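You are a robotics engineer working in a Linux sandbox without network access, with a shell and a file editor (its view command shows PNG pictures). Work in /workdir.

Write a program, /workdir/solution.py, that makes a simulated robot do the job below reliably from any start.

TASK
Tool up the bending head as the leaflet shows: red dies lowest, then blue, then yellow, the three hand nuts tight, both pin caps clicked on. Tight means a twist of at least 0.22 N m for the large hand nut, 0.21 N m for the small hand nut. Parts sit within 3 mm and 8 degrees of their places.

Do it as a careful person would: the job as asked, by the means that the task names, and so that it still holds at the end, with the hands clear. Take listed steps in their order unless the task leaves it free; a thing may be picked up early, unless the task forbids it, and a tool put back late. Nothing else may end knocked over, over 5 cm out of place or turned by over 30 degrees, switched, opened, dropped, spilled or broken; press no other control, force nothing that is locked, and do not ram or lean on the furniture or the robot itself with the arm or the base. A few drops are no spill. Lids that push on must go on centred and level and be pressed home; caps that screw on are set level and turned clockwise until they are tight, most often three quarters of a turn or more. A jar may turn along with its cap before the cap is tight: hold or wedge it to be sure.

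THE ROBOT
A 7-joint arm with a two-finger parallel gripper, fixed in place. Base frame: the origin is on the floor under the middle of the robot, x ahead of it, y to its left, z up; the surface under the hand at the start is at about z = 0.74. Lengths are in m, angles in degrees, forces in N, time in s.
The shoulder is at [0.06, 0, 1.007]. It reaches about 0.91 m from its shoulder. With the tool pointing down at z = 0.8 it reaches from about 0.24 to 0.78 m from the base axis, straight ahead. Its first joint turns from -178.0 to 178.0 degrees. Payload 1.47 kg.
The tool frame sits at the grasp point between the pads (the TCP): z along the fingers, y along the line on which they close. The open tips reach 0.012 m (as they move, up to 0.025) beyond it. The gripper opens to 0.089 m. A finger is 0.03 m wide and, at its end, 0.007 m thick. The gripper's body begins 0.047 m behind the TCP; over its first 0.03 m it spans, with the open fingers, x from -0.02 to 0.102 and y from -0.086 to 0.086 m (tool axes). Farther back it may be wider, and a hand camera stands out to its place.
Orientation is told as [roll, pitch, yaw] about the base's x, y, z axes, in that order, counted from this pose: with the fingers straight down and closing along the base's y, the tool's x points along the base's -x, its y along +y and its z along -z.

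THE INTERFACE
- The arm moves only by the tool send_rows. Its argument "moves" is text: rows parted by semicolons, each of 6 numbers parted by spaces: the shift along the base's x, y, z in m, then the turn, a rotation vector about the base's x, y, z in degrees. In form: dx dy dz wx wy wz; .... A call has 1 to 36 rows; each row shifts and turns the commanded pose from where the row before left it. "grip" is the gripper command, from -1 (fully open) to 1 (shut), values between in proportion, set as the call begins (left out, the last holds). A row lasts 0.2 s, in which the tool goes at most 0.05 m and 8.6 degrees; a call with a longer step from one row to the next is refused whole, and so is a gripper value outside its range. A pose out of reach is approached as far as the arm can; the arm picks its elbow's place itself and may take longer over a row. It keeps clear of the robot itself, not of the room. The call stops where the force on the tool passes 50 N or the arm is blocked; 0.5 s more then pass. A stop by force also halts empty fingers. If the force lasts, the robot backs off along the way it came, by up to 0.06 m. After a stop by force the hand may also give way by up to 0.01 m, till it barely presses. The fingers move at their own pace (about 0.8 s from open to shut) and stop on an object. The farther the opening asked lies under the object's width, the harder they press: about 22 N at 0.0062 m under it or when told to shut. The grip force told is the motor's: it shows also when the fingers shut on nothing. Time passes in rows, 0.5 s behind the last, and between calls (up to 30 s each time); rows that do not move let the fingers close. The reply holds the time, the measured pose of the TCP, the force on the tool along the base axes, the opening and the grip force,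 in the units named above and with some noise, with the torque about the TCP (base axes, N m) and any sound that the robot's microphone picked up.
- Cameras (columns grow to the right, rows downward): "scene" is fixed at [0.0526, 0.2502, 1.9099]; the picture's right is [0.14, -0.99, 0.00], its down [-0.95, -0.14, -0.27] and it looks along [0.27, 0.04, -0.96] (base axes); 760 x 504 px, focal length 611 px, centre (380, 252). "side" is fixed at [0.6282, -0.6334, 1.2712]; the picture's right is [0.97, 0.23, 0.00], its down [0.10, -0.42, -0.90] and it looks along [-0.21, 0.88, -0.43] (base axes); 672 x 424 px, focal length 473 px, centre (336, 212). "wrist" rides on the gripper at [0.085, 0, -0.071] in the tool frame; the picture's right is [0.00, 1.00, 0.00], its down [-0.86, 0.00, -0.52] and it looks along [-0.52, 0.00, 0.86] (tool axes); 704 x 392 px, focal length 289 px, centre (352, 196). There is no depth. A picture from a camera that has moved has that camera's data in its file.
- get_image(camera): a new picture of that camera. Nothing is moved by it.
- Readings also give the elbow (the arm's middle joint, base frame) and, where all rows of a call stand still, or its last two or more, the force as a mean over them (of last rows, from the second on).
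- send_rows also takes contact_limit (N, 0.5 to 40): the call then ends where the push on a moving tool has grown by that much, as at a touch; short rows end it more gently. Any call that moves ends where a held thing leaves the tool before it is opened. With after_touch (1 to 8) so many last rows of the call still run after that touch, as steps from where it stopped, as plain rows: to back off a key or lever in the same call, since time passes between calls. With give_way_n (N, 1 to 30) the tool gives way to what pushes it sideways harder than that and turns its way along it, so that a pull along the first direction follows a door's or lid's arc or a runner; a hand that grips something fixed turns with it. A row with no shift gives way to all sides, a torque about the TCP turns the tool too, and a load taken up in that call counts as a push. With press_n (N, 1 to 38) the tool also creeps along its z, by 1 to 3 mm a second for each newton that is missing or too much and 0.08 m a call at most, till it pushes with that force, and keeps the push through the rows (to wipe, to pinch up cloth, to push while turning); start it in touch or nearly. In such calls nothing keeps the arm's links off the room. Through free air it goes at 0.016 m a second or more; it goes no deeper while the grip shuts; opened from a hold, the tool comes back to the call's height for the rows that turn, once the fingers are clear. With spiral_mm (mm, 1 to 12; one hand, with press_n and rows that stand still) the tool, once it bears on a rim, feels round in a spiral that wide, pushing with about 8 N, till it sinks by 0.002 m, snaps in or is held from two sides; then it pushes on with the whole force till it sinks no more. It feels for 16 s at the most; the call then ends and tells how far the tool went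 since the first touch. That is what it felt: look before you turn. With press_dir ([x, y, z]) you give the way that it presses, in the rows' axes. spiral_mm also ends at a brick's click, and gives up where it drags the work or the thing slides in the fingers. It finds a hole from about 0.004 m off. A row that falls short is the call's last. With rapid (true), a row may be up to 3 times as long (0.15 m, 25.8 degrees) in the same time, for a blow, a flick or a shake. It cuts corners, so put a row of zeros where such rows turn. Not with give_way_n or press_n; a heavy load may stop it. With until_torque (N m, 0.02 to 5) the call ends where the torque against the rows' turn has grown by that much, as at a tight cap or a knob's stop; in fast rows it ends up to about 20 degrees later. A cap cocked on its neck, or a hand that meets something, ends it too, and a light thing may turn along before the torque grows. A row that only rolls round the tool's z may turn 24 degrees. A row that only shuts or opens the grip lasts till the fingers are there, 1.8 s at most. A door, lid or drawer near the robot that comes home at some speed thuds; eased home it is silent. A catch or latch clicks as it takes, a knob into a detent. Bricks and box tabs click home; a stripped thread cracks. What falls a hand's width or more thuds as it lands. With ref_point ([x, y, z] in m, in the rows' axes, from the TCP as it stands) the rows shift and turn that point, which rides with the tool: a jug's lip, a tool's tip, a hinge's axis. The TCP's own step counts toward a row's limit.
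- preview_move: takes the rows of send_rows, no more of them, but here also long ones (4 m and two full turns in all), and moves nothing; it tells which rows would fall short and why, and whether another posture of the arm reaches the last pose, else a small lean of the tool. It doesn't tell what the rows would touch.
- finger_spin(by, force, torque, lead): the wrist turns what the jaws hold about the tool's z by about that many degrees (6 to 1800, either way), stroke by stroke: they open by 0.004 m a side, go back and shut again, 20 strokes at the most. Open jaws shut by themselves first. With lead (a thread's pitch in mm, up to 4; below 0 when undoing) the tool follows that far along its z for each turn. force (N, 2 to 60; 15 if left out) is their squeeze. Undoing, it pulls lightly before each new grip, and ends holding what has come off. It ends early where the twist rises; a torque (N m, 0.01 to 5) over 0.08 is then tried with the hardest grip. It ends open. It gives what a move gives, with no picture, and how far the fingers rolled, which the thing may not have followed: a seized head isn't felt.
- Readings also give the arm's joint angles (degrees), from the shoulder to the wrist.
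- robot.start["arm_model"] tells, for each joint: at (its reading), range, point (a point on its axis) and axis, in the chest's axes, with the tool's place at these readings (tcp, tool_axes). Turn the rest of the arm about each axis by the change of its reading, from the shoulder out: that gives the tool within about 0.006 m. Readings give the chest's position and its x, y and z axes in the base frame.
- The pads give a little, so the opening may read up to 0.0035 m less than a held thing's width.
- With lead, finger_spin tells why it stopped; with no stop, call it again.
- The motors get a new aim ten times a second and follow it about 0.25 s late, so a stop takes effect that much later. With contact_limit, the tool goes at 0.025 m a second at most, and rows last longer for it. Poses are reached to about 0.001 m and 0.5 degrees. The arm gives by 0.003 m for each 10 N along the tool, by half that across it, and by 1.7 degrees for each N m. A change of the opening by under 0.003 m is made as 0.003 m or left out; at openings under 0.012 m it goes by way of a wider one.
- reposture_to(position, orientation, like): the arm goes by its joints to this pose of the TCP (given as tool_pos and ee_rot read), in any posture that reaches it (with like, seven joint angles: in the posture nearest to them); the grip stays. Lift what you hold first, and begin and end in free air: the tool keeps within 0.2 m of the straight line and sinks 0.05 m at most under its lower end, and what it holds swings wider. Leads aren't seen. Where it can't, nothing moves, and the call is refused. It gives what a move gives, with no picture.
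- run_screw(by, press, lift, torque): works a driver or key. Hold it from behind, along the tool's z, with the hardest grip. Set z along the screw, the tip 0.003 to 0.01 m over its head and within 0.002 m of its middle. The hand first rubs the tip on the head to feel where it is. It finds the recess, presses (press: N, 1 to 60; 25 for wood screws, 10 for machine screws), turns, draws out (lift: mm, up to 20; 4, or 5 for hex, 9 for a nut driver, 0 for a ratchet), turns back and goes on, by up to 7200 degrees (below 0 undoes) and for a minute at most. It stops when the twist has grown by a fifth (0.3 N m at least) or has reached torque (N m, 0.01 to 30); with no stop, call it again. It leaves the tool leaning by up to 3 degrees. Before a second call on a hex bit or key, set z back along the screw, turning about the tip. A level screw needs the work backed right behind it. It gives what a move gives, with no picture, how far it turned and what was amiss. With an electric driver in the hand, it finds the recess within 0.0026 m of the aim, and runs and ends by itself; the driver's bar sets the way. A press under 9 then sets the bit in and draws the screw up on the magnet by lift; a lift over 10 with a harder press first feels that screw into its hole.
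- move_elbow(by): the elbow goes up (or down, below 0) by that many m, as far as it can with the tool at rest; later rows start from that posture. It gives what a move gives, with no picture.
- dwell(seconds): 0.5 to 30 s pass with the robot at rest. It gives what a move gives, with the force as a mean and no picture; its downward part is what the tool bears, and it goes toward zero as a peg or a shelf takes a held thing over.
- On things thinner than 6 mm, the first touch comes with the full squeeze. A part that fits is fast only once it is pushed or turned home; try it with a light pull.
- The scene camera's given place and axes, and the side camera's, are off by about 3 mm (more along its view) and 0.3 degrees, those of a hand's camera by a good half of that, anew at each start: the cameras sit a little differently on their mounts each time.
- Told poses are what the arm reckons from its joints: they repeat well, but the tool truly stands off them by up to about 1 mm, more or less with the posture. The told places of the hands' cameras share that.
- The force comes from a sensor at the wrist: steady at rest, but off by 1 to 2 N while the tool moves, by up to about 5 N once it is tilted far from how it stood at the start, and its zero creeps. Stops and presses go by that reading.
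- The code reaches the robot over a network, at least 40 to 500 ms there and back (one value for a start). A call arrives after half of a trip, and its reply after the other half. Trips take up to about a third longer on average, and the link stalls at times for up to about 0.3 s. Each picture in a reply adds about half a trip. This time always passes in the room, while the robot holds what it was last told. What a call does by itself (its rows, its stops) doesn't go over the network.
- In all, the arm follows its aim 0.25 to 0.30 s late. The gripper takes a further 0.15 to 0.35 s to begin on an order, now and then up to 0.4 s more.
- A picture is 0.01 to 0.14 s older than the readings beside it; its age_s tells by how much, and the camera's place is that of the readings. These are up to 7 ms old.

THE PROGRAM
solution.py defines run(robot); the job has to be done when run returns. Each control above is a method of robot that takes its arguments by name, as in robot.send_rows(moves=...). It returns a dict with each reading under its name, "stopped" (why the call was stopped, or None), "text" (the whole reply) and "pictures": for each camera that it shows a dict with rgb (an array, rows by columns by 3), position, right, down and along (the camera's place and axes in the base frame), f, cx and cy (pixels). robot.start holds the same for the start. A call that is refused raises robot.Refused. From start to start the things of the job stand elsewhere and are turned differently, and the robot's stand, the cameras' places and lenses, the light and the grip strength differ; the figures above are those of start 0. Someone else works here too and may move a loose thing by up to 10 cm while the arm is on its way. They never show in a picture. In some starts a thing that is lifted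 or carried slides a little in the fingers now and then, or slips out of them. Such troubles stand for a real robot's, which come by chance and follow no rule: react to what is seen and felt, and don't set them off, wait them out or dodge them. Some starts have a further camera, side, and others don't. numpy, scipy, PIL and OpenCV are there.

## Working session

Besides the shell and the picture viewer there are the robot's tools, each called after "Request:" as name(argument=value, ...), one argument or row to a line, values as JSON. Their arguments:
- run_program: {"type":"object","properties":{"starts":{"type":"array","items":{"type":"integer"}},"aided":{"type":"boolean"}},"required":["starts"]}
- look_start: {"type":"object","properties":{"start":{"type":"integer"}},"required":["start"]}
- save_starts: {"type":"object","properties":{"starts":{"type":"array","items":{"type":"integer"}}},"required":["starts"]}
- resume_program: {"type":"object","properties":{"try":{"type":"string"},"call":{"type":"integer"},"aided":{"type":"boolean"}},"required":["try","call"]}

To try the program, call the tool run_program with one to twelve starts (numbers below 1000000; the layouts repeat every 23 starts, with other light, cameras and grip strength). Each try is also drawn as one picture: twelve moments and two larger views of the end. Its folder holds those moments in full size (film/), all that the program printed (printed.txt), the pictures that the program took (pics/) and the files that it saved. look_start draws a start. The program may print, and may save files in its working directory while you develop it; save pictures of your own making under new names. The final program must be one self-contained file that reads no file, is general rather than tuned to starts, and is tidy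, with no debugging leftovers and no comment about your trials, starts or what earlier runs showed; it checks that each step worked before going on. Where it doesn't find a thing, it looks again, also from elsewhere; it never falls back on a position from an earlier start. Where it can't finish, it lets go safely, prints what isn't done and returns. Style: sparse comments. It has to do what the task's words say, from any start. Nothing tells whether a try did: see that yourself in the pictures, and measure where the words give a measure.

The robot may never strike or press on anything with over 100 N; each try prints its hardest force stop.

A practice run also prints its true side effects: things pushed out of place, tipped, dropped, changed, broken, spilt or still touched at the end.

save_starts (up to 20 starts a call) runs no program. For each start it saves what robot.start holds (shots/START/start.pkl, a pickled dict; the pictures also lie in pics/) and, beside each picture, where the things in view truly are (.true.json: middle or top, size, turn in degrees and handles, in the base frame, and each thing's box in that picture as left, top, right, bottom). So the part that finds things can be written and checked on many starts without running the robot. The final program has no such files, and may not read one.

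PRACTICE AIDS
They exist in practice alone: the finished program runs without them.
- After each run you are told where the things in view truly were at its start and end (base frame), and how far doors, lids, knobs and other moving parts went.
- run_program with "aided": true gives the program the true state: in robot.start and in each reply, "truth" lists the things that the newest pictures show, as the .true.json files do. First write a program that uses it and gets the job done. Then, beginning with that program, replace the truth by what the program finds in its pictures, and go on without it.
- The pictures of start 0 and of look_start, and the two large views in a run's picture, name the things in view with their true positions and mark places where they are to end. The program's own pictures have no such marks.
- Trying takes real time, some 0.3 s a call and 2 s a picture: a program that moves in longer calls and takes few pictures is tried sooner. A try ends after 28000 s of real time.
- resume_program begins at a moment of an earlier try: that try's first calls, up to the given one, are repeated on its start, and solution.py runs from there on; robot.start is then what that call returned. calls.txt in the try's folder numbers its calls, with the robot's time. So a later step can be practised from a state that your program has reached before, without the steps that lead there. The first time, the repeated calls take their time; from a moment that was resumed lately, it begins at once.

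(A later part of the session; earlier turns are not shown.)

View /workdir/tmp/a.png

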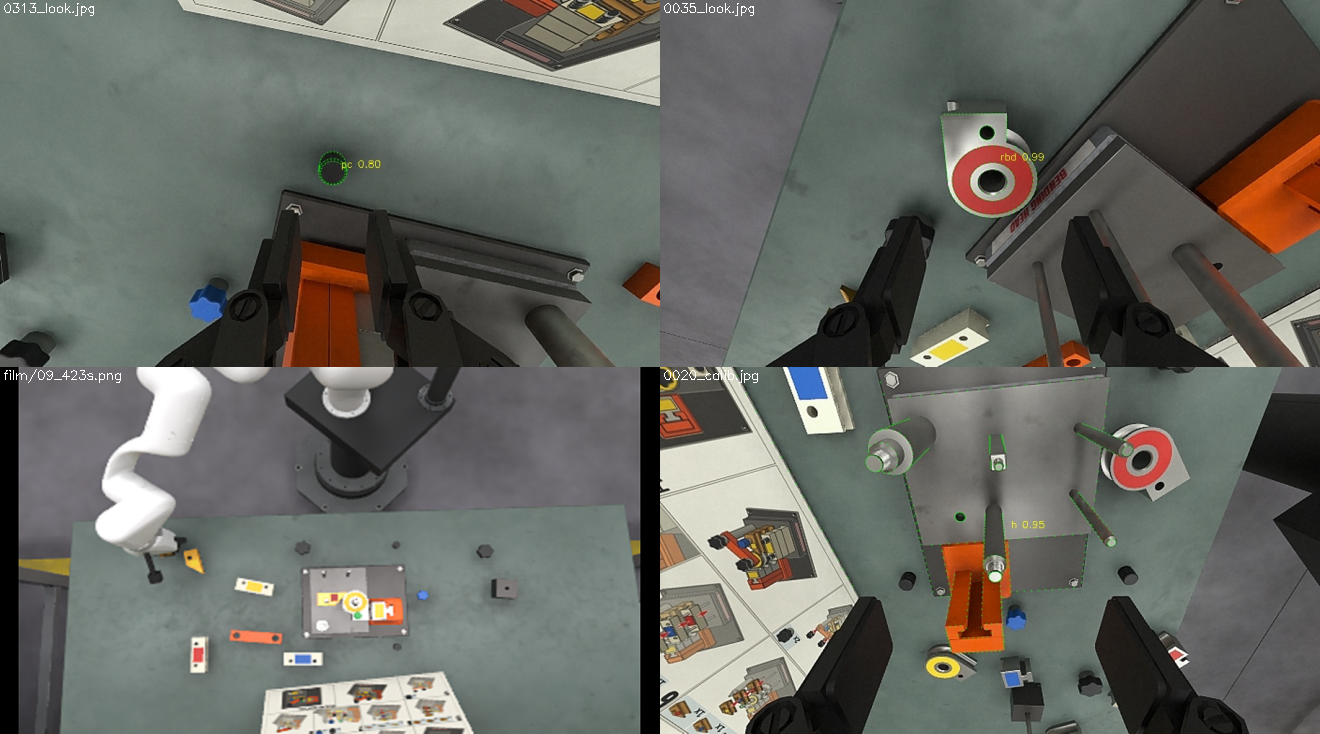

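```bash
cd /workdir && wc -l src/*.py dev/*.py && cat src/a_geom.py src/b_arm.py
```

```text
   350 src/a_geom.py
   188 src/b_arm.py
    96 src/c_vision.py
   129 src/d_search.py
    82 src/e_parts.py
   184 src/f_bench.py
   366 src/g_job.py
    76 dev/base.py
    18 dev/data.py
    11 dev/dbg.py
    25 dev/det.py
   101 dev/efit.py
   107 dev/exp1.py
    25 dev/f2.py
    32 dev/fithead.py
    62 dev/fitparts.py
    11 dev/m.py
    10 dev/mont.py
    31 dev/plan.py
    27 dev/tri.py
    81 dev/wrap.py
  2012 total
"""Tools up the bending head. Lengths are in mm and angles in degrees; poses are 4x4 matrices."""
import collections
import functools
import itertools

import cv2
import numpy as np
from scipy.spatial.transform import Rotation


# ---------------------------------------------------------------- poses

def shift(x=0.0, y=0.0, z=0.0):
    T = np.eye(4)
    T[:3, 3] = x, y, z
    return T


def turn(x=0.0, y=0.0, z=0.0):
    T = np.eye(4)
    T[:3, :3] = cv2.Rodrigues(np.radians([x, y, z], dtype=float))[0]
    return T


def flat(x, y, z, yaw):
    return shift(x, y, z) @ turn(z=yaw)


def down(heading, pitch=0.0, roll=0.0):
    """The tool pointing down, its camera side toward the heading; pitch raises the camera side."""
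    return turn(z=heading) @ turn(y=-pitch) @ turn(x=180 + roll)


def inv(T):
    return np.linalg.inv(T)


def apply(T, points):
    return np.asarray(points, float) @ T[:3, :3].T + T[:3, 3]


def rotvec(R):
    return Rotation.from_matrix(R[:3, :3]).as_rotvec(degrees=True)


def nudge(T, step):
    """Shift T and turn it about its own origin, both along the outer axes."""
    out = T.copy()
    out[:3, :3] = turn(*step[3:6])[:3, :3] @ T[:3, :3]
    out[:3, 3] += step[:3]
    return out


def between(A, B):
    """The step that nudges A onto B."""
    return np.r_[B[:3, 3] - A[:3, 3], rotvec(B[:3, :3] @ A[:3, :3].T)]


def wrap(angle, period=360.0):
    return (angle + period / 2) % period - period / 2


def bearing(v):
    return np.degrees(np.arctan2(v[1], v[0]))


def yaw_of(T):
    return bearing(T[:2, 0])


def tilt_of(T):
    return np.degrees(np.arccos(np.clip(T[2, 2], -1, 1)))


def unit(v):
    return v / (np.linalg.norm(v, axis=-1, keepdims=True) + 1e-12)


def rect(x0, x1, y0, y1):
    return np.array([(x0, y0), (x1, y0), (x1, y1), (x0, y1)], float)


def arc(x, y, r, n=16, start=0, stop=360):
    a = np.radians(start + (stop - start) * (np.arange(n) + 0.5) / n)
    return np.c_[x + r * np.cos(a), y + r * np.sin(a)]


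def raised(points, z):
    return np.c_[points, np.full(len(points), float(z))]


# ---------------------------------------------------------------- shapes

class Shape:
    """Edge samples to look for, colour probes, and convex solids that hide or obstruct."""

    def __init__(self, folds=1):
        self.folds = folds
        self.points, self.tangents = np.zeros((0, 3)), np.zeros((0, 3))
        self.radii = np.zeros(0)
        self.solids, self.corners, self.probes = [], [], []

    def add(self, points, tangents, radius=0.0):
        self.points = np.vstack([self.points, points])
        self.tangents = np.vstack([self.tangents, np.broadcast_to(unit(tangents), points.shape)])
        self.radii = np.r_[self.radii, np.full(len(points), radius)]

    def line(self, a, b, pitch=3.0, radius=0.0):
        a, b = np.array(a, float), np.array(b, float)
        n = max(1, int(np.linalg.norm(b - a) / pitch - 0.5))
        self.add(a + (b - a) * np.linspace(0, 1, n + 2)[1:-1, None], b - a, radius)

    def outline(self, polygon, z, pitch=3.0, closed=True):
        p = raised(np.array(polygon, float), z)
        for a, b in zip(p if closed else p[:-1], np.roll(p, -1, 0)):
            self.line(a, b, pitch)

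    def curve(self, polygon, z):
        p = raised(polygon, z)
        self.add(p, np.roll(p, -1, 0) - np.roll(p, 1, 0))

    def circle(self, x, y, r, z, n=16, start=0, stop=360):
        p = arc(0, 0, r, n, start, stop)
        self.add(raised(p + (x, y), z), raised(p[:, ::-1] * (-1, 1), 0))

    def uprights(self, polygon, z0, z1, pitch=6.0):
        for x, y in polygon:
            self.line((x, y, z0), (x, y, z1), pitch)

    def prism(self, polygon, z0, z1, cuts=()):
        p = np.array(polygon, float)
        n = unit((np.roll(p, -1, 0) - p)[:, ::-1] * (1, -1))
        self.solids.append((np.vstack([raised(n, 0), (0, 0, 1), (0, 0, -1), *cuts]),
                            np.r_[(n * p).sum(1), z1, -z0, np.zeros(len(cuts))]))
        self.corners.append(np.vstack([raised(p, z0), raised(p, z1)]))

    def rod(self, x, y, r, z0, z1, pitch=None):
        """A cylinder; with a pitch, its two silhouette lines are looked for too."""
        self.prism(arc(x, y, r), z0, z1)
        if pitch:
            for side in (-r, r):
                self.line((x, y, z0), (x, y, z1), pitch, side)

    def probe(self, colour, points, z, share=0.9):
        """This share of the points should show the colour; a share below 0 should not show it."""
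        self.probes.append((colour, raised(np.array(points, float), z), share))

    def label(self, colour, x0, x1, y0, y1, z):
        self.outline(rect(x0, x1, y0, y1), z, 2.5)
        self.probe(colour, np.vstack([rect(x0 + m, x1 - m, y0 + m, y1 - m) for m in (3, 7)]), z)

    def middle(self):
        corners = np.vstack(self.corners)
        return (corners.min(0) + corners.max(0)) / 2

    def radius(self):
        return np.linalg.norm((np.vstack(self.corners) - self.middle)[:, :2], axis=1).max()

    def hull(self):
        return np.vstack(self.corners + [self.points])

    def top_samples(self):
        """Some of the edge samples that show from above."""
        shown = np.flatnonzero((np.abs(self.tangents[:, 2]) < 0.95) & (np.abs(self.points[:, 2] - 0.3) > 0.1)
                               & ~self.hides(self.points, np.array([0, 0, 1e4])))
        return shown[::len(shown) // 90 + 1]

    def hides(self, points, eye):
        hidden = np.zeros(len(points), bool)
        for normals, offsets in self.solids:
            rate = (eye - points) @ normals.T
            room = offsets - 0.4 - points @ normals.T
            at = room / np.where(np.abs(rate) < 1e-9, 1e-9, rate)
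            enter = np.where(rate <= -1e-9, at, 0).max(1)
            leave = np.where(rate > -1e-9, at, 1).min(1)
            hidden |= np.maximum(enter, 0) < np.minimum(leave, 1)
        return hidden

    def distance(self, points):
        """A lower bound on how far each point lies outside the solids."""
        return np.min([(points @ normals.T - offsets).max(1) for normals, offsets in self.solids], 0)


PLATE, STACK, BAR_TOP = 40.0, 118.0, 134.0
SPINDLE, DRIVE_HOLE, SQUARE_POST, TIE_POST = (0, 0), (-3, 33), (64, -7), (75, 55)
PINS = (12, -75), (68, -75)
SLOT = (-66, 23)
THICKNESS = {"red": 30.0, "blue": 26.0, "yellow": 22.0}


def head_shape():
    """Origin under the spindle, x toward the square post, y toward the leaflet."""
    s = Shape()
    for box, z in ((rect(-128, 123.2, -103.3, 88.3), 8.5), (rect(-31.9, 101.7, -95.7, 75.7), PLATE),
                   (rect(-111.9, -32.4, -12.2, 58.1), 37.4)):
        s.outline(box, z, 9)
        s.prism(box, 0, z)
    half = [(-101.6, 24), (-66.5, 24), (-66.5, 6.5), (-73.5, 6.5), (-73.5, 14.5), (-82.2, 14.5)]
    holder = np.array(half + [(x, -y) for x, y in half[::-1]]) + (0, 23)
    s.outline(holder, 120.5, 4)
    s.uprights(holder[[0, 1, 2, 9, 10, 11]], PLATE, 118, 8)
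    for box in ((-101.6, -82.2, -1, 47), (-101.6, -66.5, 37.5, 47), (-101.6, -66.5, -1, 8.5),
                (-73.5, -66.5, 29.5, 47), (-73.5, -66.5, -1, 16.5)):
        s.prism(rect(*box), 0, 120.5)
    s.rod(*SPINDLE, 7.95, PLATE, 131.5, 6)
    s.rod(*TIE_POST, 12.9, PLATE, 118.2, 6)
    s.circle(*TIE_POST, 12.9, 118.2, 24)
    s.rod(*TIE_POST, 7.95, STACK, 131.5)
    for post in (SPINDLE, TIE_POST):
        s.circle(*post, 7.95, 131.5)
        s.circle(*post, 4, 144.6)
        s.rod(*post, 4.2, 131, 144.6)
    square = rect(-4.7, 4.7, -4.7, 4.7) + SQUARE_POST
    s.uprights(square, PLATE, 116.8)
    s.prism(square, PLATE, 116.8)
    s.rod(*SQUARE_POST, 2.2, 116, 127.6)
    s.circle(*SQUARE_POST, 1.95, 127.6, 8)
    for pin in PINS:
        s.rod(*pin, 3.92, PLATE, 131.7, 6)
        s.circle(*pin, 2.5, 133.2, 8)
    s.circle(*DRIVE_HOLE, 4.85, PLATE)
    s.probe("orange", np.vstack([rect(-97, -87, 4, 42), rect(-96, -88, 16, 30)]), 120.5)
    s.probe("orange", rect(-55, -40, -6, 52), 37.4)
    s.probe("orange", np.vstack([rect(-110, -50, -85, -45), rect(10, 90, -50, 30)]), 24, -0.9)
    return s


def bend_shape(colour):
    s, h = Shape(), THICKNESS[colour]
    s.circle(0, 0, 25.5, h, 48)
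    s.circle(0, 0, 14, h, 28)
    s.circle(0, 0, 9.4, h, 12)
    s.circle(0, 0, 28, h, 30, 185, 425)
    s.outline([(8.1, 27), (8.1, 44.1), (-28, 44.1), (-28, 0)], h, 2, closed=False)
    s.circle(*DRIVE_HOLE, 4.2, h)
    s.rod(0, 0, 28, 0, h)
    s.prism(rect(-28, 8, 0, 44), 0, h)
    s.probe(colour, arc(0, 0, 20, 12), h)
    s.probe(colour, arc(0, 0, 8, 6), h, -0.8)
    return s


def clamp_shape(colour):
    s, h = Shape(), THICKNESS[colour]
    half = [(29.7, 20.85), (0, 20.85), (0, 5.9), (-8.3, 5.9), (-8.3, 11.85), (-15.95, 11.85)]
    s.outline(half + [(x, -y) for x, y in half[::-1]], h, 2)
    s.label(colour, 4.85, 24.9, -17, 17, h)
    for box in ((0, 30, -21, 21), (-9, 1, -6, 6), (-16, -8.3, -12, 12)):
        s.prism(rect(*box), 0, h)
    s.probe(colour, np.vstack([rect(0, 30, -10, 10), rect(10, 20, -22, 22)]), h, -0.8)
    return s


def wiper_shape(colour):
    s, h = Shape(), THICKNESS[colour]
    body = [(-50, -21), (21, -21), (21, 11), (-18, 11)]
    s.outline(body, h)
    s.outline(rect(-5.25, 5.25, -5.25, 5.25), h, 2)
    s.label(colour, -26, -9, -18, 1, h)
    s.prism(body, 0, h)
    s.probe("brass", [(-36, -16), (-31, -12), (0, -15), (8, -11), (16, -16), (15, -3), (15, 6), (-12, 6)], h)
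    return s


def pressure_shape(colour):
    s, h = Shape(), THICKNESS[colour]
    s.outline(rect(-44.9, 44.9, -11, 20.9), h, 4)
    for x in (-28, 28):
        s.circle(x, 0, 4.5, h)
    s.label(colour, -19, 19, -7, 17, h)
    s.prism(rect(-45, 45, -11, 21), 0, h)
    s.probe(colour, np.vstack([rect(-25, 25, 9, 16), rect(-39, 39, -5, 15)]), h, -0.8)
    return s


def bar_shape():
    s = Shape(2)
    s.outline(rect(-61.3, 61.3, -13.9, 13.9), 16, 4)
    for x in (-46.5, 46.5):
        s.circle(x, 0, 8.5, 16, 24)
    s.prism(rect(-61.5, 61.5, -14, 14), 0, 16)
    s.probe("orange", np.vstack([rect(-x, x, -8, 8) for x in (10, 22, 33)]), 16)
    s.probe("table", np.vstack([rect(-x, x, -27, 27) for x in (10, 30, 50)]), 8, 0.3)
    return s


def drive_pin_shape():
    """Origin at the tip."""
    s = Shape(360)
    s.circle(0, 0, 8.7, 107.4, 24)
    s.circle(0, 0, 8.95, 86.5, 24)
    s.rod(0, 0, 8.95, 86.5, 106.5, 2.5)
    s.rod(0, 0, 3.96, 36, 86.5, 2.5)
    s.rod(0, 0, 3.96, 0, 36)
    s.probe("green", arc(0, 0, 4.5, 8), 108)
    return s


def post_shape(radius, height):
    s = Shape(360)
    s.rod(0, 0, radius, 0, height)
    return s


def nut_shape(colour, radius, lobe, boss):
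    s, a = Shape(6), np.radians(np.arange(60) * 6 + 3)
    ring = np.c_[np.cos(a), np.sin(a)]
    s.curve(ring * (radius + lobe * np.cos(6 * a))[:, None], 26.5)
    s.curve(ring * (radius + 0.8 + lobe * np.cos(6 * a))[:, None], 14.6)
    s.rod(0, 0, radius - lobe + 0.8, 14.6, 26.5)
    s.rod(0, 0, boss, 0, 14.6)
    s.probe(colour, arc(0, 0, radius - 5.5, 12), 26.5)
    s.probe("table", arc(0, 0, radius + 16, 12), 18, 0.4)
    return s


def cap_shape():
    s = Shape(360)
    s.circle(0, 0, 8, 18.3, 24)
    s.circle(0, 0, 9.1, 16.6, 24)
    s.circle(0, 0, 8.95, 0.3, 24)
    s.rod(0, 0, 9.2, 0, 17, 2)
    s.probe("dark", arc(0, 0, 4, 8), 18)
    s.probe("table", arc(0, 0, 25, 12), 9, 0.4)
    return s


def leaflet_shape():
    """Origin in the middle of the lower edge; the sheet leans back toward y."""
    s, lean = Shape(), turn(x=-29)
    sheet = apply(lean, [(-210, 0, 0), (210, 0, 0), (210, 0, 303), (-210, 0, 303)])
    for a, b in zip(sheet, np.roll(sheet, -1, 0)):
        s.line(a, b, 14)
    s.prism(rect(-212, 212, 0, 200), 0, 267, [lean[:3, 1] * -1])
    s.probes.append(("paper", apply(lean, [(x, 0, z) for z in (7, 60, 120) for x in (-203, 203)]
                                    + [(x, 0, 7) for x in range(-160, 161, 40)]), 0.9))
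    s.probe("paper", [(x, -8) for x in range(-200, 201, 40)] + [(-222, 8), (222, 8)], 0, -0.8)
    return s


DIES = {"bend": bend_shape, "clamp": clamp_shape, "wiper": wiper_shape, "pressure": pressure_shape}
SHAPES = {f"{colour} {die} die": make(colour) for die, make in DIES.items() for colour in THICKNESS}
SHAPES.update({"drive pin": drive_pin_shape(), "pin cap": cap_shape(), "tie bar": bar_shape(),
               "small hand nut": nut_shape("blue", 11.96, 1.34, 8.9),
               "large hand nut": nut_shape("dark", 17.32, 1.91, 13.2),
               "stand": post_shape(36, 36), "column": post_shape(90, 400), "head": head_shape(), "leaflet": leaflet_shape()})


# ---------------------------------------------------------------- the arm

FULL_OPENING = 88.7
SHOULDER = np.array([60.0, 0.0, 1007.0])
LENS = shift(85, 0, -71) @ turn(y=-31.1) @ turn(z=90)


def tip_depth(opening):
    """How far the finger tips reach beyond the TCP."""
    return float(np.interp(opening, [0, 22, 33, 44, 56, 67, 78, 89], [24.5, 24.8, 24.4, 23.5, 21.8, 19.4, 16.2, 12.2]))


def finger_boxes(opening):
    """Corners of the boxes that make up both fingers and their links, in the tool frame."""
    tip, face, knuckle = tip_depth(opening), opening / 2, 57 + 0.36 * opening
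    slices = [(tip, face, face + 7), (tip - 17, face, face + 8.5), (tip - 38, face, face + 12),
              (tip - 43, face - 1, face + 22), (-41 - 0.28 * opening, face - 8, knuckle)]
    return [np.array([(x, side * y, z) for x in (-15, 15) for z, *span in pair for y in span])
            for side in (-1, 1) for pair in zip(slices, slices[1:])]


def skin(corners, pitch):
    """Points on the faces of a box."""
    c = np.array(corners, float).reshape(2, 2, 2, 3)
    steps = [np.linspace(0, 1, int(np.linalg.norm(np.diff(c, axis=k), axis=3).max() / pitch) + 2) for k in range(3)]
    grid = np.stack(np.meshgrid(*steps), -1).reshape(-1, 3)
    grid = grid[(grid % 1 == 0).any(1)]
    return np.einsum("ni,nj,nk,ijkd->nd", *(np.c_[1 - g, g] for g in grid.T), c)


@functools.cache
def hand_points(opening):
    """Points all over the fingers, the palm, the camera and the housing."""
    boxes = ((-20, 20), (-50, 50), (-47, -57)), ((21, 104), (-23, 23), (-57, -105))
    rings = (-52, 20, 54), (-77, 21, 56), (-92, 29, 56), (-108, 36, 55), (-125, 40, 50), (-150, 46, 46), (-190, 50, 50)
    ring = np.sign(arc(0, 0, 1, 40)) * np.abs(arc(0, 0, 1, 40)) ** 0.6
    return np.vstack([*(skin(box, 6) for box in finger_boxes(opening)),
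                      *(skin(list(itertools.product(*box)), 8) for box in boxes),
                      *(raised(ring * (x, y), z) for z, x, y in rings)])


class Kinematics:
    def __init__(self, start):
        model, chest = start["arm_model"], np.array(start["chest position"])
        self.zero, self.limits = np.array(model["at"]), np.array(model["range"])
        self.points, self.axes = (np.array(model["point"]) + chest) * 1000, unit(np.array(model["axis"]))
        self.tool = shift(*(np.array(model["tcp"]) + chest) * 1000)
        self.tool[:3, :3] = Rotation.from_matrix(np.array(model["tool_axes"]).T).as_matrix()

    def forward(self, joints):
        R, t, axes, points = np.eye(3), np.zeros(3), [], []
        for axis, point, angle in zip(self.axes, self.points, np.radians(joints - self.zero)):
            axes.append(R @ axis)
            points.append(R @ point + t)
            R = R @ cv2.Rodrigues(axis * angle)[0]
            t = points[-1] - R @ point
        T = shift(*t)
        T[:3, :3] = R
        return T @ self.tool, np.array(axes), np.array(points)

    def solve(self, T, roll_limit=150):
        """Joint angles with the elbow upright, or None if the pose is not comfortably in reach."""
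        wrist = T[:3, 3] - 200 * T[:3, 2] - SHOULDER
        if np.linalg.norm(wrist) > 750:
            return None
        joints = np.array([bearing(wrist), 20, 0, 80, 0, 60, wrap(bearing(wrist) - heading_of(T))])
        for _ in range(25):
            at, axes, points = self.forward(joints)
            error = between(at, T) * (1, 1, 1, 5, 5, 5)
            if np.abs(error).max() < 0.3:
                joints[6] = wrap(joints[6])
                return joints if joints[3] > 36 and abs(joints[6]) <= roll_limit else None
            J = np.vstack([np.radians(np.cross(axes, at[:3, 3] - points)).T, 5 * axes.T])
            J[:, 2] = 0
            step = J.T @ np.linalg.solve(J @ J.T + 0.01 * np.eye(6), error)
            joints = joints + step * min(1, 20 / np.abs(step).max())
            joints[:6] = np.clip(joints[:6], self.limits[:6, 0] + 4, self.limits[:6, 1] - 4)
        return None

    def forearm(self, joints):
        """Points along the middle of the forearm and the wrist."""
        elbow, _, wrist, flange = self.forward(joints)[2][3:]
        return np.vstack([np.linspace(elbow, wrist, 8), (wrist + flange) / 2])


def heading_of(T):
    return bearing(T[:2, 1]) + 90


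def to_polar(T):
    """Bearing, radius and height about the shoulder; the wrist's roll and the lean as seen from there."""
    side = bearing(T[:2, 3] - SHOULDER[:2])
    R = turn(z=-side) @ T
    axis = np.cross((0, 0, -1), R[:3, 2])
    lean = unit(axis) * np.degrees(np.arctan2(np.linalg.norm(axis), -R[2, 2]))
    return np.r_[side, np.linalg.norm(T[:2, 3] - SHOULDER[:2]), T[2, 3], yaw_of(turn(*-lean) @ R), lean[:2]]


def from_polar(p):
    return flat(*SHOULDER[:2], p[2], p[0]) @ shift(p[1]) @ turn(*p[4:]) @ down(p[3])


def spaced(poses, pace):
    """The path through the poses in steps that fit into a row."""
    path = []
    for a, b in zip(poses, poses[1:]):
        step = between(a, b)
        n = int(np.ceil(max(np.linalg.norm(step[:3]) / pace, np.linalg.norm(step[3:]) / 8)))
        path += [nudge(a, step * k / n) for k in range(1, n + 1)]
    return path


class Arm:
    """Keeps track of the commanded pose, which the rows count from, beside the measured one."""

    def __init__(self, robot):
        self.robot, self.kinematics = robot, Kinematics(robot.start)
        self.clicks = 0
        self.read(robot.start)
        self.aim = self.pose

    def read(self, reply):
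        self.reply = reply
        self.pose = shift(*np.array(reply["tool_pos"]) * 1000)
        self.pose[:3, :3] = (Rotation.from_euler("xyz", reply["ee_rot"], degrees=True).as_matrix()
                             @ np.diag([-1.0, 1, -1]))
        self.opening = reply["gripper_width"] * 1000
        self.force, self.twist = np.array(reply["ft_force"]), reply["torque"][2]
        self.clicks += any(sound in str(reply.get("heard")) for sound in ("snap", "click"))
        self.joints = np.array(reply["joint angles"])
        return not reply["stopped"]

    def rows(self, steps, **options):
        text = ";".join(" ".join("%.6f" % v for v in np.r_[s[:3] / 1000, s[3:]]) for s in np.array(steps, float))
        return self.read(self.robot.send_rows(moves=text, **options))

    def follow(self, poses, **options):
        """One row to each pose; False if the call was stopped."""
        for i in range(0, len(poses), 36):
            path = [self.aim] + list(poses[i:i + 36])
            done = self.rows([between(a, b) for a, b in zip(path, path[1:])], **options)
            if not done or np.linalg.norm(between(self.pose, path[-1])) > 12:
                self.aim = self.stopped_on(path) if "contact_limit" in options else self.pose
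                return False
            self.aim = path[-1]
        return True

    def stopped_on(self, path):
        """After a touch the commanded pose lies on the path, as far along as the tool got."""
        nearest = []
        for a, b in zip(path, path[1:]):
            step = between(a, b)
            share = (self.pose - a)[:3, 3] @ step[:3] / (step[:3] @ step[:3] + 1e-9)
            nearest.append(nudge(a, step * np.clip(share, 0, 1)))
        return min(nearest, key=lambda T: np.linalg.norm(between(T, self.pose)))

    def settle(self):
        """At rest in free air the commanded pose can't be far from the measured one."""
        slack = np.array([0.5, 0.5, 0.7, 0.15, 0.15, 0.15])
        self.aim = nudge(self.pose, np.clip(between(self.pose, self.aim), -slack, slack))

    def line(self, T, pace=30.0, **options):
        return self.follow(spaced([self.aim, T], pace), **options)

    def feel(self, T, limit, pace=5.0):
        """Go toward T gently; False if something was touched on the way."""
        return self.line(T, pace, contact_limit=limit)

    def rest(self):
        self.rows(np.zeros((3, 6)))

    def jump(self, T, joints):
        angles = Rotation.from_matrix(T[:3, :3] @ np.diag([-1.0, 1, -1])).as_euler("xyz", degrees=True)
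        done = self.read(self.robot.reposture_to(position=(T[:3, 3] / 1000).tolist(), orientation=angles.tolist(),
                                                 like=joints.tolist()))
        self.aim = T if done else self.pose
        return done

    def grip(self, opening):
        self.rows([np.zeros(6)], grip=float(np.clip(1 - 2 * opening / FULL_OPENING, -1, 1)))

    def spin(self, angle, lead, torque):
        """Run a nut down by strokes of the wrist; False once it resists."""
        done = self.read(self.robot.finger_spin(by=angle, force=15, torque=torque, lead=lead))
        self.aim = self.pose
        return done
```

```bash
cd /workdir && cat src/c_vision.py src/d_search.py
```

```text
# ---------------------------------------------------------------- pictures

class View:
    """A picture with its camera's pose (x right, y down, z along)."""

    def __init__(self, picture, opening=None):
        self.rgb, self.f = picture["rgb"], picture["f"]
        self.centre = np.array([picture["cx"], picture["cy"]]) - 0.5
        self.pose = shift(*np.array(picture["position"]) * 1000)
        self.pose[:3, :3] = Rotation.from_matrix(np.c_[picture["right"], picture["down"], picture["along"]]).as_matrix()
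        self.image = cv2.GaussianBlur(self.rgb.astype(np.float32), (0, 0), 0.6)
        self.blocked = np.ones(self.rgb.shape[:2], np.uint8)
        self.blocked[3:-3, 3:-3] = 0
        if opening is not None:
            for box in finger_boxes(opening):
                hull = cv2.convexHull(self.pixels(apply(inv(LENS), box)).round().astype(np.int32))
                cv2.fillConvexPoly(self.blocked, hull, 1)
            self.blocked = cv2.dilate(self.blocked, np.ones((7, 7), np.uint8))

    def pixels(self, seen):
        return seen[..., :2] / np.maximum(seen[..., 2:], 1) * self.f + self.centre

    def project(self, points):
        return self.pixels(apply(inv(self.pose), points))

    def on_plane(self, pixel, z):
        ray = self.pose[:3, :3] @ np.r_[(np.array(pixel) - self.centre) / self.f, 1]
        return self.pose[:3, 3] + ray * (z - self.pose[2, 3]) / min(ray[2], -1e-3)

    def open_at(self, pixels):
        u, v = np.clip(pixels.round(), 0, np.array(self.blocked.shape[::-1]) - 1).astype(int).T
        return self.blocked[v, u] == 0

    def samples(self, shape, T, screens=()):
        """The shape's visible edge samples: points in its own frame, pixels, directions in the picture."""
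        eye = apply(inv(T), self.pose[:3, 3])
        across = unit(raised((shape.points - eye)[:, 1::-1] * (-1, 1), 0))
        points = shape.points + across * shape.radii[:, None]
        pixels = self.project(apply(T, points))
        along = unit(self.project(apply(T, points + 0.1 * shape.tangents)) - pixels)
        seen = self.open_at(pixels) & ~shape.hides(points, eye)
        for screen in screens:
            seen &= ~screen.hides(apply(T, points), self.pose[:3, 3])
        return points[seen], pixels[seen], along[seen]

    def edges(self, pixels, along, reach):
        """For each sample the likeliest edge across it: place, normal and strength."""
        normal = along[:, ::-1] * (-1, 1)
        steps = np.arange(-reach - 1, reach + 1.01, 0.5)
        grid = pixels[:, None] + steps[:, None] * normal[:, None]
        profile = sum(cv2.remap(self.image, (grid + k * along[:, None]).astype(np.float32), None, cv2.INTER_CUBIC,
                                borderMode=cv2.BORDER_REPLICATE) for k in (-1, 0, 1)) / 3
        slope = np.linalg.norm(profile[:, 2:] - profile[:, :-2], axis=2)
        inner, steps = slope[:, 1:-1], steps[2:-2]
        merit = inner * ((inner >= slope[:, 2:]) & (inner >= slope[:, :-2])) * np.exp(-(steps / reach) ** 2)
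        row, best = np.arange(len(pixels)), merit.argmax(1)
        a, b, c = (slope[row, best + k] for k in range(3))
        offset = steps[best] + np.clip(0.25 * (a - c) / np.minimum(a - 2 * b + c, -1e-6), -0.5, 0.5)
        return pixels + offset[:, None] * normal, normal, np.where(merit.max(1) > 0, b, 0)


def align(shape, T, views, freedom, reaches=(4, 3, 2, 1.5, 1.5), screens=(), lens_freedom=None):
    """Fit the shape's pose to the edges in the views; freedom is the prior spread along the outer axes.

    Returns the pose, the share of samples that lie on an edge, and the step found for the camera's mount.
    """
    spread = np.maximum(np.r_[freedom, np.zeros(6) if lens_freedom is None else lens_freedom], 1e-9)
    free, x, share = np.flatnonzero(spread > 1e-6), np.zeros(12), 0.0
    for reach in reaches:
        found = []
        for view in views:
            mounted = view.pose
            view.pose = mounted @ nudge(np.eye(4), x[6:])
            points, pixels, along = view.samples(shape, nudge(T, x), screens)
            view.pose = mounted
            if len(points):
                found.append((view, points, *view.edges(pixels, along, reach)))
        if sum(len(f[1]) for f in found) < 12:
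            return T, 0.0, np.zeros(6)
        strength = np.concatenate([f[4] for f in found])

        def misfit(x):
            pose, lens = nudge(T, x), nudge(np.eye(4), x[6:])
            return np.concatenate([((view.pixels(apply(inv(view.pose @ lens) @ pose, points)) - at) * normal).sum(1)
                                   for view, points, at, normal, _ in found])

        for _ in range(3):
            r = misfit(x)
            J = np.array([(misfit(x + 0.01 * np.eye(12)[k]) - r) / 0.01 for k in free]).T
            weight = np.clip((strength - 4) / 16, 0, 1) ** 2 / (1 + (r / max(0.3, reach / 4)) ** 2)
            prior = 1 / spread[free] ** 2
            x[free] -= np.linalg.solve(J.T * weight @ J + np.diag(prior), J.T * weight @ r + prior * x[free])
        share = float(np.mean((np.abs(misfit(x)) < 0.8) & (strength > 5)))
    return nudge(T, x), share, x[6:]


# ---------------------------------------------------------------- finding things

def ramp(value, low, high):
    return np.clip((value - low) / (high - low), 0, 1)


class Thing:
    def __init__(self, kind, pose, score=1.0):
        self.kind, self.shape, self.pose, self.score = kind, SHAPES[kind], pose, score

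    @property
    def middle(self):
        return apply(self.pose, self.shape.middle)

    def distance(self, points):
        return self.shape.distance(apply(inv(self.pose), points))

    def hides(self, points, eye):
        back = inv(self.pose)
        return self.shape.hides(apply(back, points), apply(back, eye))


class Plan:
    """A picture redrawn as if seen straight from above, with maps of its colours and edge directions."""

    PITCH = 1.5
    HUES = {"red": (0, 9, 0.3), "orange": (18, 7, 0.4), "brass": (46, 18, 0.2), "yellow": (54, 11, 0.25),
            "green": (133, 17, 0.3), "blue": (221, 14, 0.25)}

    def __init__(self, view, centre, reach):
        self.view, self.eye, self.z = view, view.pose[:3, 3], centre[2]
        self.corner = np.array(centre[:2]) - reach
        steps = np.arange(0, 2 * reach, self.PITCH)
        grid = np.stack(np.broadcast_arrays(self.corner[0] + steps, self.corner[1] + steps[:, None], self.z), -1)
        pixels = view.project(grid).astype(np.float32)
        blur = 0.4 * self.PITCH * view.f / (self.eye[2] - self.z)
        image = cv2.remap(cv2.GaussianBlur(view.rgb.astype(np.float32), (0, 0), max(blur, 0.3)), pixels, None,
                          cv2.INTER_LINEAR)
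        self.open = cv2.remap(view.blocked, pixels, None, cv2.INTER_NEAREST, borderValue=1) == 0
        self.open[[0, -1]] = self.open[:, [0, -1]] = False
        self.colours = self.classify(image)
        slope = cv2.Sobel(image, -1, 1, 0, scale=1 / 8) + 1j * cv2.Sobel(image, -1, 0, 1, scale=1 / 8)
        field = (slope ** 2).sum(2) / ((np.abs(slope) ** 2).sum(2) + 60)
        self.field = cv2.GaussianBlur(field.real, (0, 0), 0.9) + 1j * cv2.GaussianBlur(field.imag, (0, 0), 0.9)

    def classify(self, image):
        hue, saturation, value = cv2.split(cv2.cvtColor(image, cv2.COLOR_RGB2HSV))
        maps = {name: ramp(np.abs(wrap(hue - middle)), span + 5, span) * ramp(saturation, least - 0.05, least + 0.08)
                * ramp(value, 40, 70) for name, (middle, span, least) in self.HUES.items()}
        grey = self.open & (saturation < 0.3) & (value > 50) & (value < 190)
        if not grey.any():
            grey = ~grey
        tint = cv2.GaussianBlur((image @ np.float32([-0.5, 1, -0.5])) / (value + 10), (0, 0), 1.2)
        table = (grey & (tint > np.percentile(tint[grey], 85) - 0.045)).astype(np.float32)
        level = ((cv2.blur(value * table, (55, 55)) + 0.02 * np.median(value[table > 0]))
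                 / (cv2.blur(table, (55, 55)) + 0.02))
        maps["table"] = table * ramp(value / level, 0.6, 0.75)
        maps["dark"] = ramp(value / level, 0.95, 0.85) * ramp(saturation, 0.45, 0.35) * (1 - 0.5 * maps["table"])
        maps["paper"] = ramp(value / level, 1.15, 1.3) * ramp(saturation, 0.35, 0.25)
        return maps

    def cells(self, origins, points):
        scale = (self.eye[2] - self.z) / np.maximum(self.eye[2] - points[:, 2], 1)
        at = (origins[:, None] + points[:, :2] - self.eye[:2]) * scale[:, None] + self.eye[:2] - self.corner
        u, v = np.clip(at / self.PITCH + 0.5, 0, len(self.open) - 1).astype(int).transpose(2, 0, 1)
        return v, u

    def shows(self, thing, screens):
        """Whether all of the thing would be in plain sight."""
        corners = apply(thing.pose, thing.shape.points[thing.shape.top_samples])
        hidden = [screen.hides(corners, self.eye).any() for screen in screens if screen is not thing]
        return self.open[self.cells(np.zeros((1, 2)), corners)].all() and not any(hidden)

    def colour_match(self, shape, origins, T):
        match = np.ones(len(origins))
        for colour, points, share in shape.probes:
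            cells = self.cells(origins, apply(T, points))
            seen, shown = self.open[cells], self.colours[colour][cells]
            found = ((shown if share > 0 else 1 - shown) * seen).sum(1) / np.maximum(seen.sum(1), len(points) / 2)
            match *= np.minimum(found / abs(share), 1)
        return match

    def edge_match(self, shape, origins, T):
        top = shape.top_samples
        cells = self.cells(origins, apply(T, shape.points[top]))
        along = shape.tangents[top] @ T[:2, :3].T @ (1, 1j)
        seen = self.open[cells]
        return -((self.field[cells] * along.conj() ** 2).real * seen).sum(1) / np.maximum(seen.sum(1), 0.7 * len(top))

    def guesses(self, shape, z, count):
        """The likeliest upright poses of the shape on a surface at height z."""
        colour, (key, *_), _ = shape.probes[0]
        stride = 4 if shape.radius > 150 else 2 if shape.radius > 25 else 1
        v, u = np.nonzero((self.colours[colour] * self.open)[::stride, ::stride] > 0.45)
        spots = self.corner + np.c_[u, v] * stride * self.PITCH
        spots = self.eye[:2] + (spots - self.eye[:2]) * (self.eye[2] - z - key[2]) / (self.eye[2] - self.z)
        found = [np.zeros((0, 4))]
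        for yaw in np.arange(0, 360 / shape.folds, np.clip(300 / shape.radius, 2, 8)):
            T = flat(0, 0, z, yaw)
            origins = spots - apply(T, key)[:2]
            match = self.colour_match(shape, origins, T)
            origins, match = origins[match > 0.55], match[match > 0.55]
            found.append(np.c_[origins, np.full(len(match), yaw), match * self.edge_match(shape, origins, T)])
        found, poses = np.vstack(found), []
        while len(found) and len(poses) < count:
            x, y, yaw, score = found[found[:, 3].argmax()]
            if score < 0.08:
                break
            poses.append(flat(x, y, z, yaw))
            found = found[(np.hypot(found[:, 0] - x, found[:, 1] - y) > max(12, 0.5 * shape.radius))
                          | (np.abs(wrap(found[:, 2] - yaw, 360 / shape.folds)) > 40)]
        return poses

    def find(self, kind, z, count=2, screens=()):
        """Sightings of this kind of thing, the best first."""
        shape, things = SHAPES[kind], []
        for T in self.guesses(shape, z, count):
            marks = apply(T, shape.probes[0][1])
            if any(screen.hides(marks, self.eye).mean() > 0.5 for screen in screens):
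                continue
            wide = np.clip(3.5 * self.view.f / np.linalg.norm(T[:3, 3] - self.eye), 2, 8)
            T, share, _ = align(shape, T, [self.view], (4, 4, 0, 0, 0, 5 * (shape.folds < 360)),
                                (wide, (wide + 2) / 2, 2, 1.5), screens)
            place, turned = T[None, :2, 3], flat(0, 0, z, yaw_of(T))
            edges = ramp(self.edge_match(shape, place, turned)[0], 0, 0.45)
            things.append(Thing(kind, T, share * edges * self.colour_match(shape, place, turned)[0]))
        return sorted(things, key=lambda thing: -thing.score)
```

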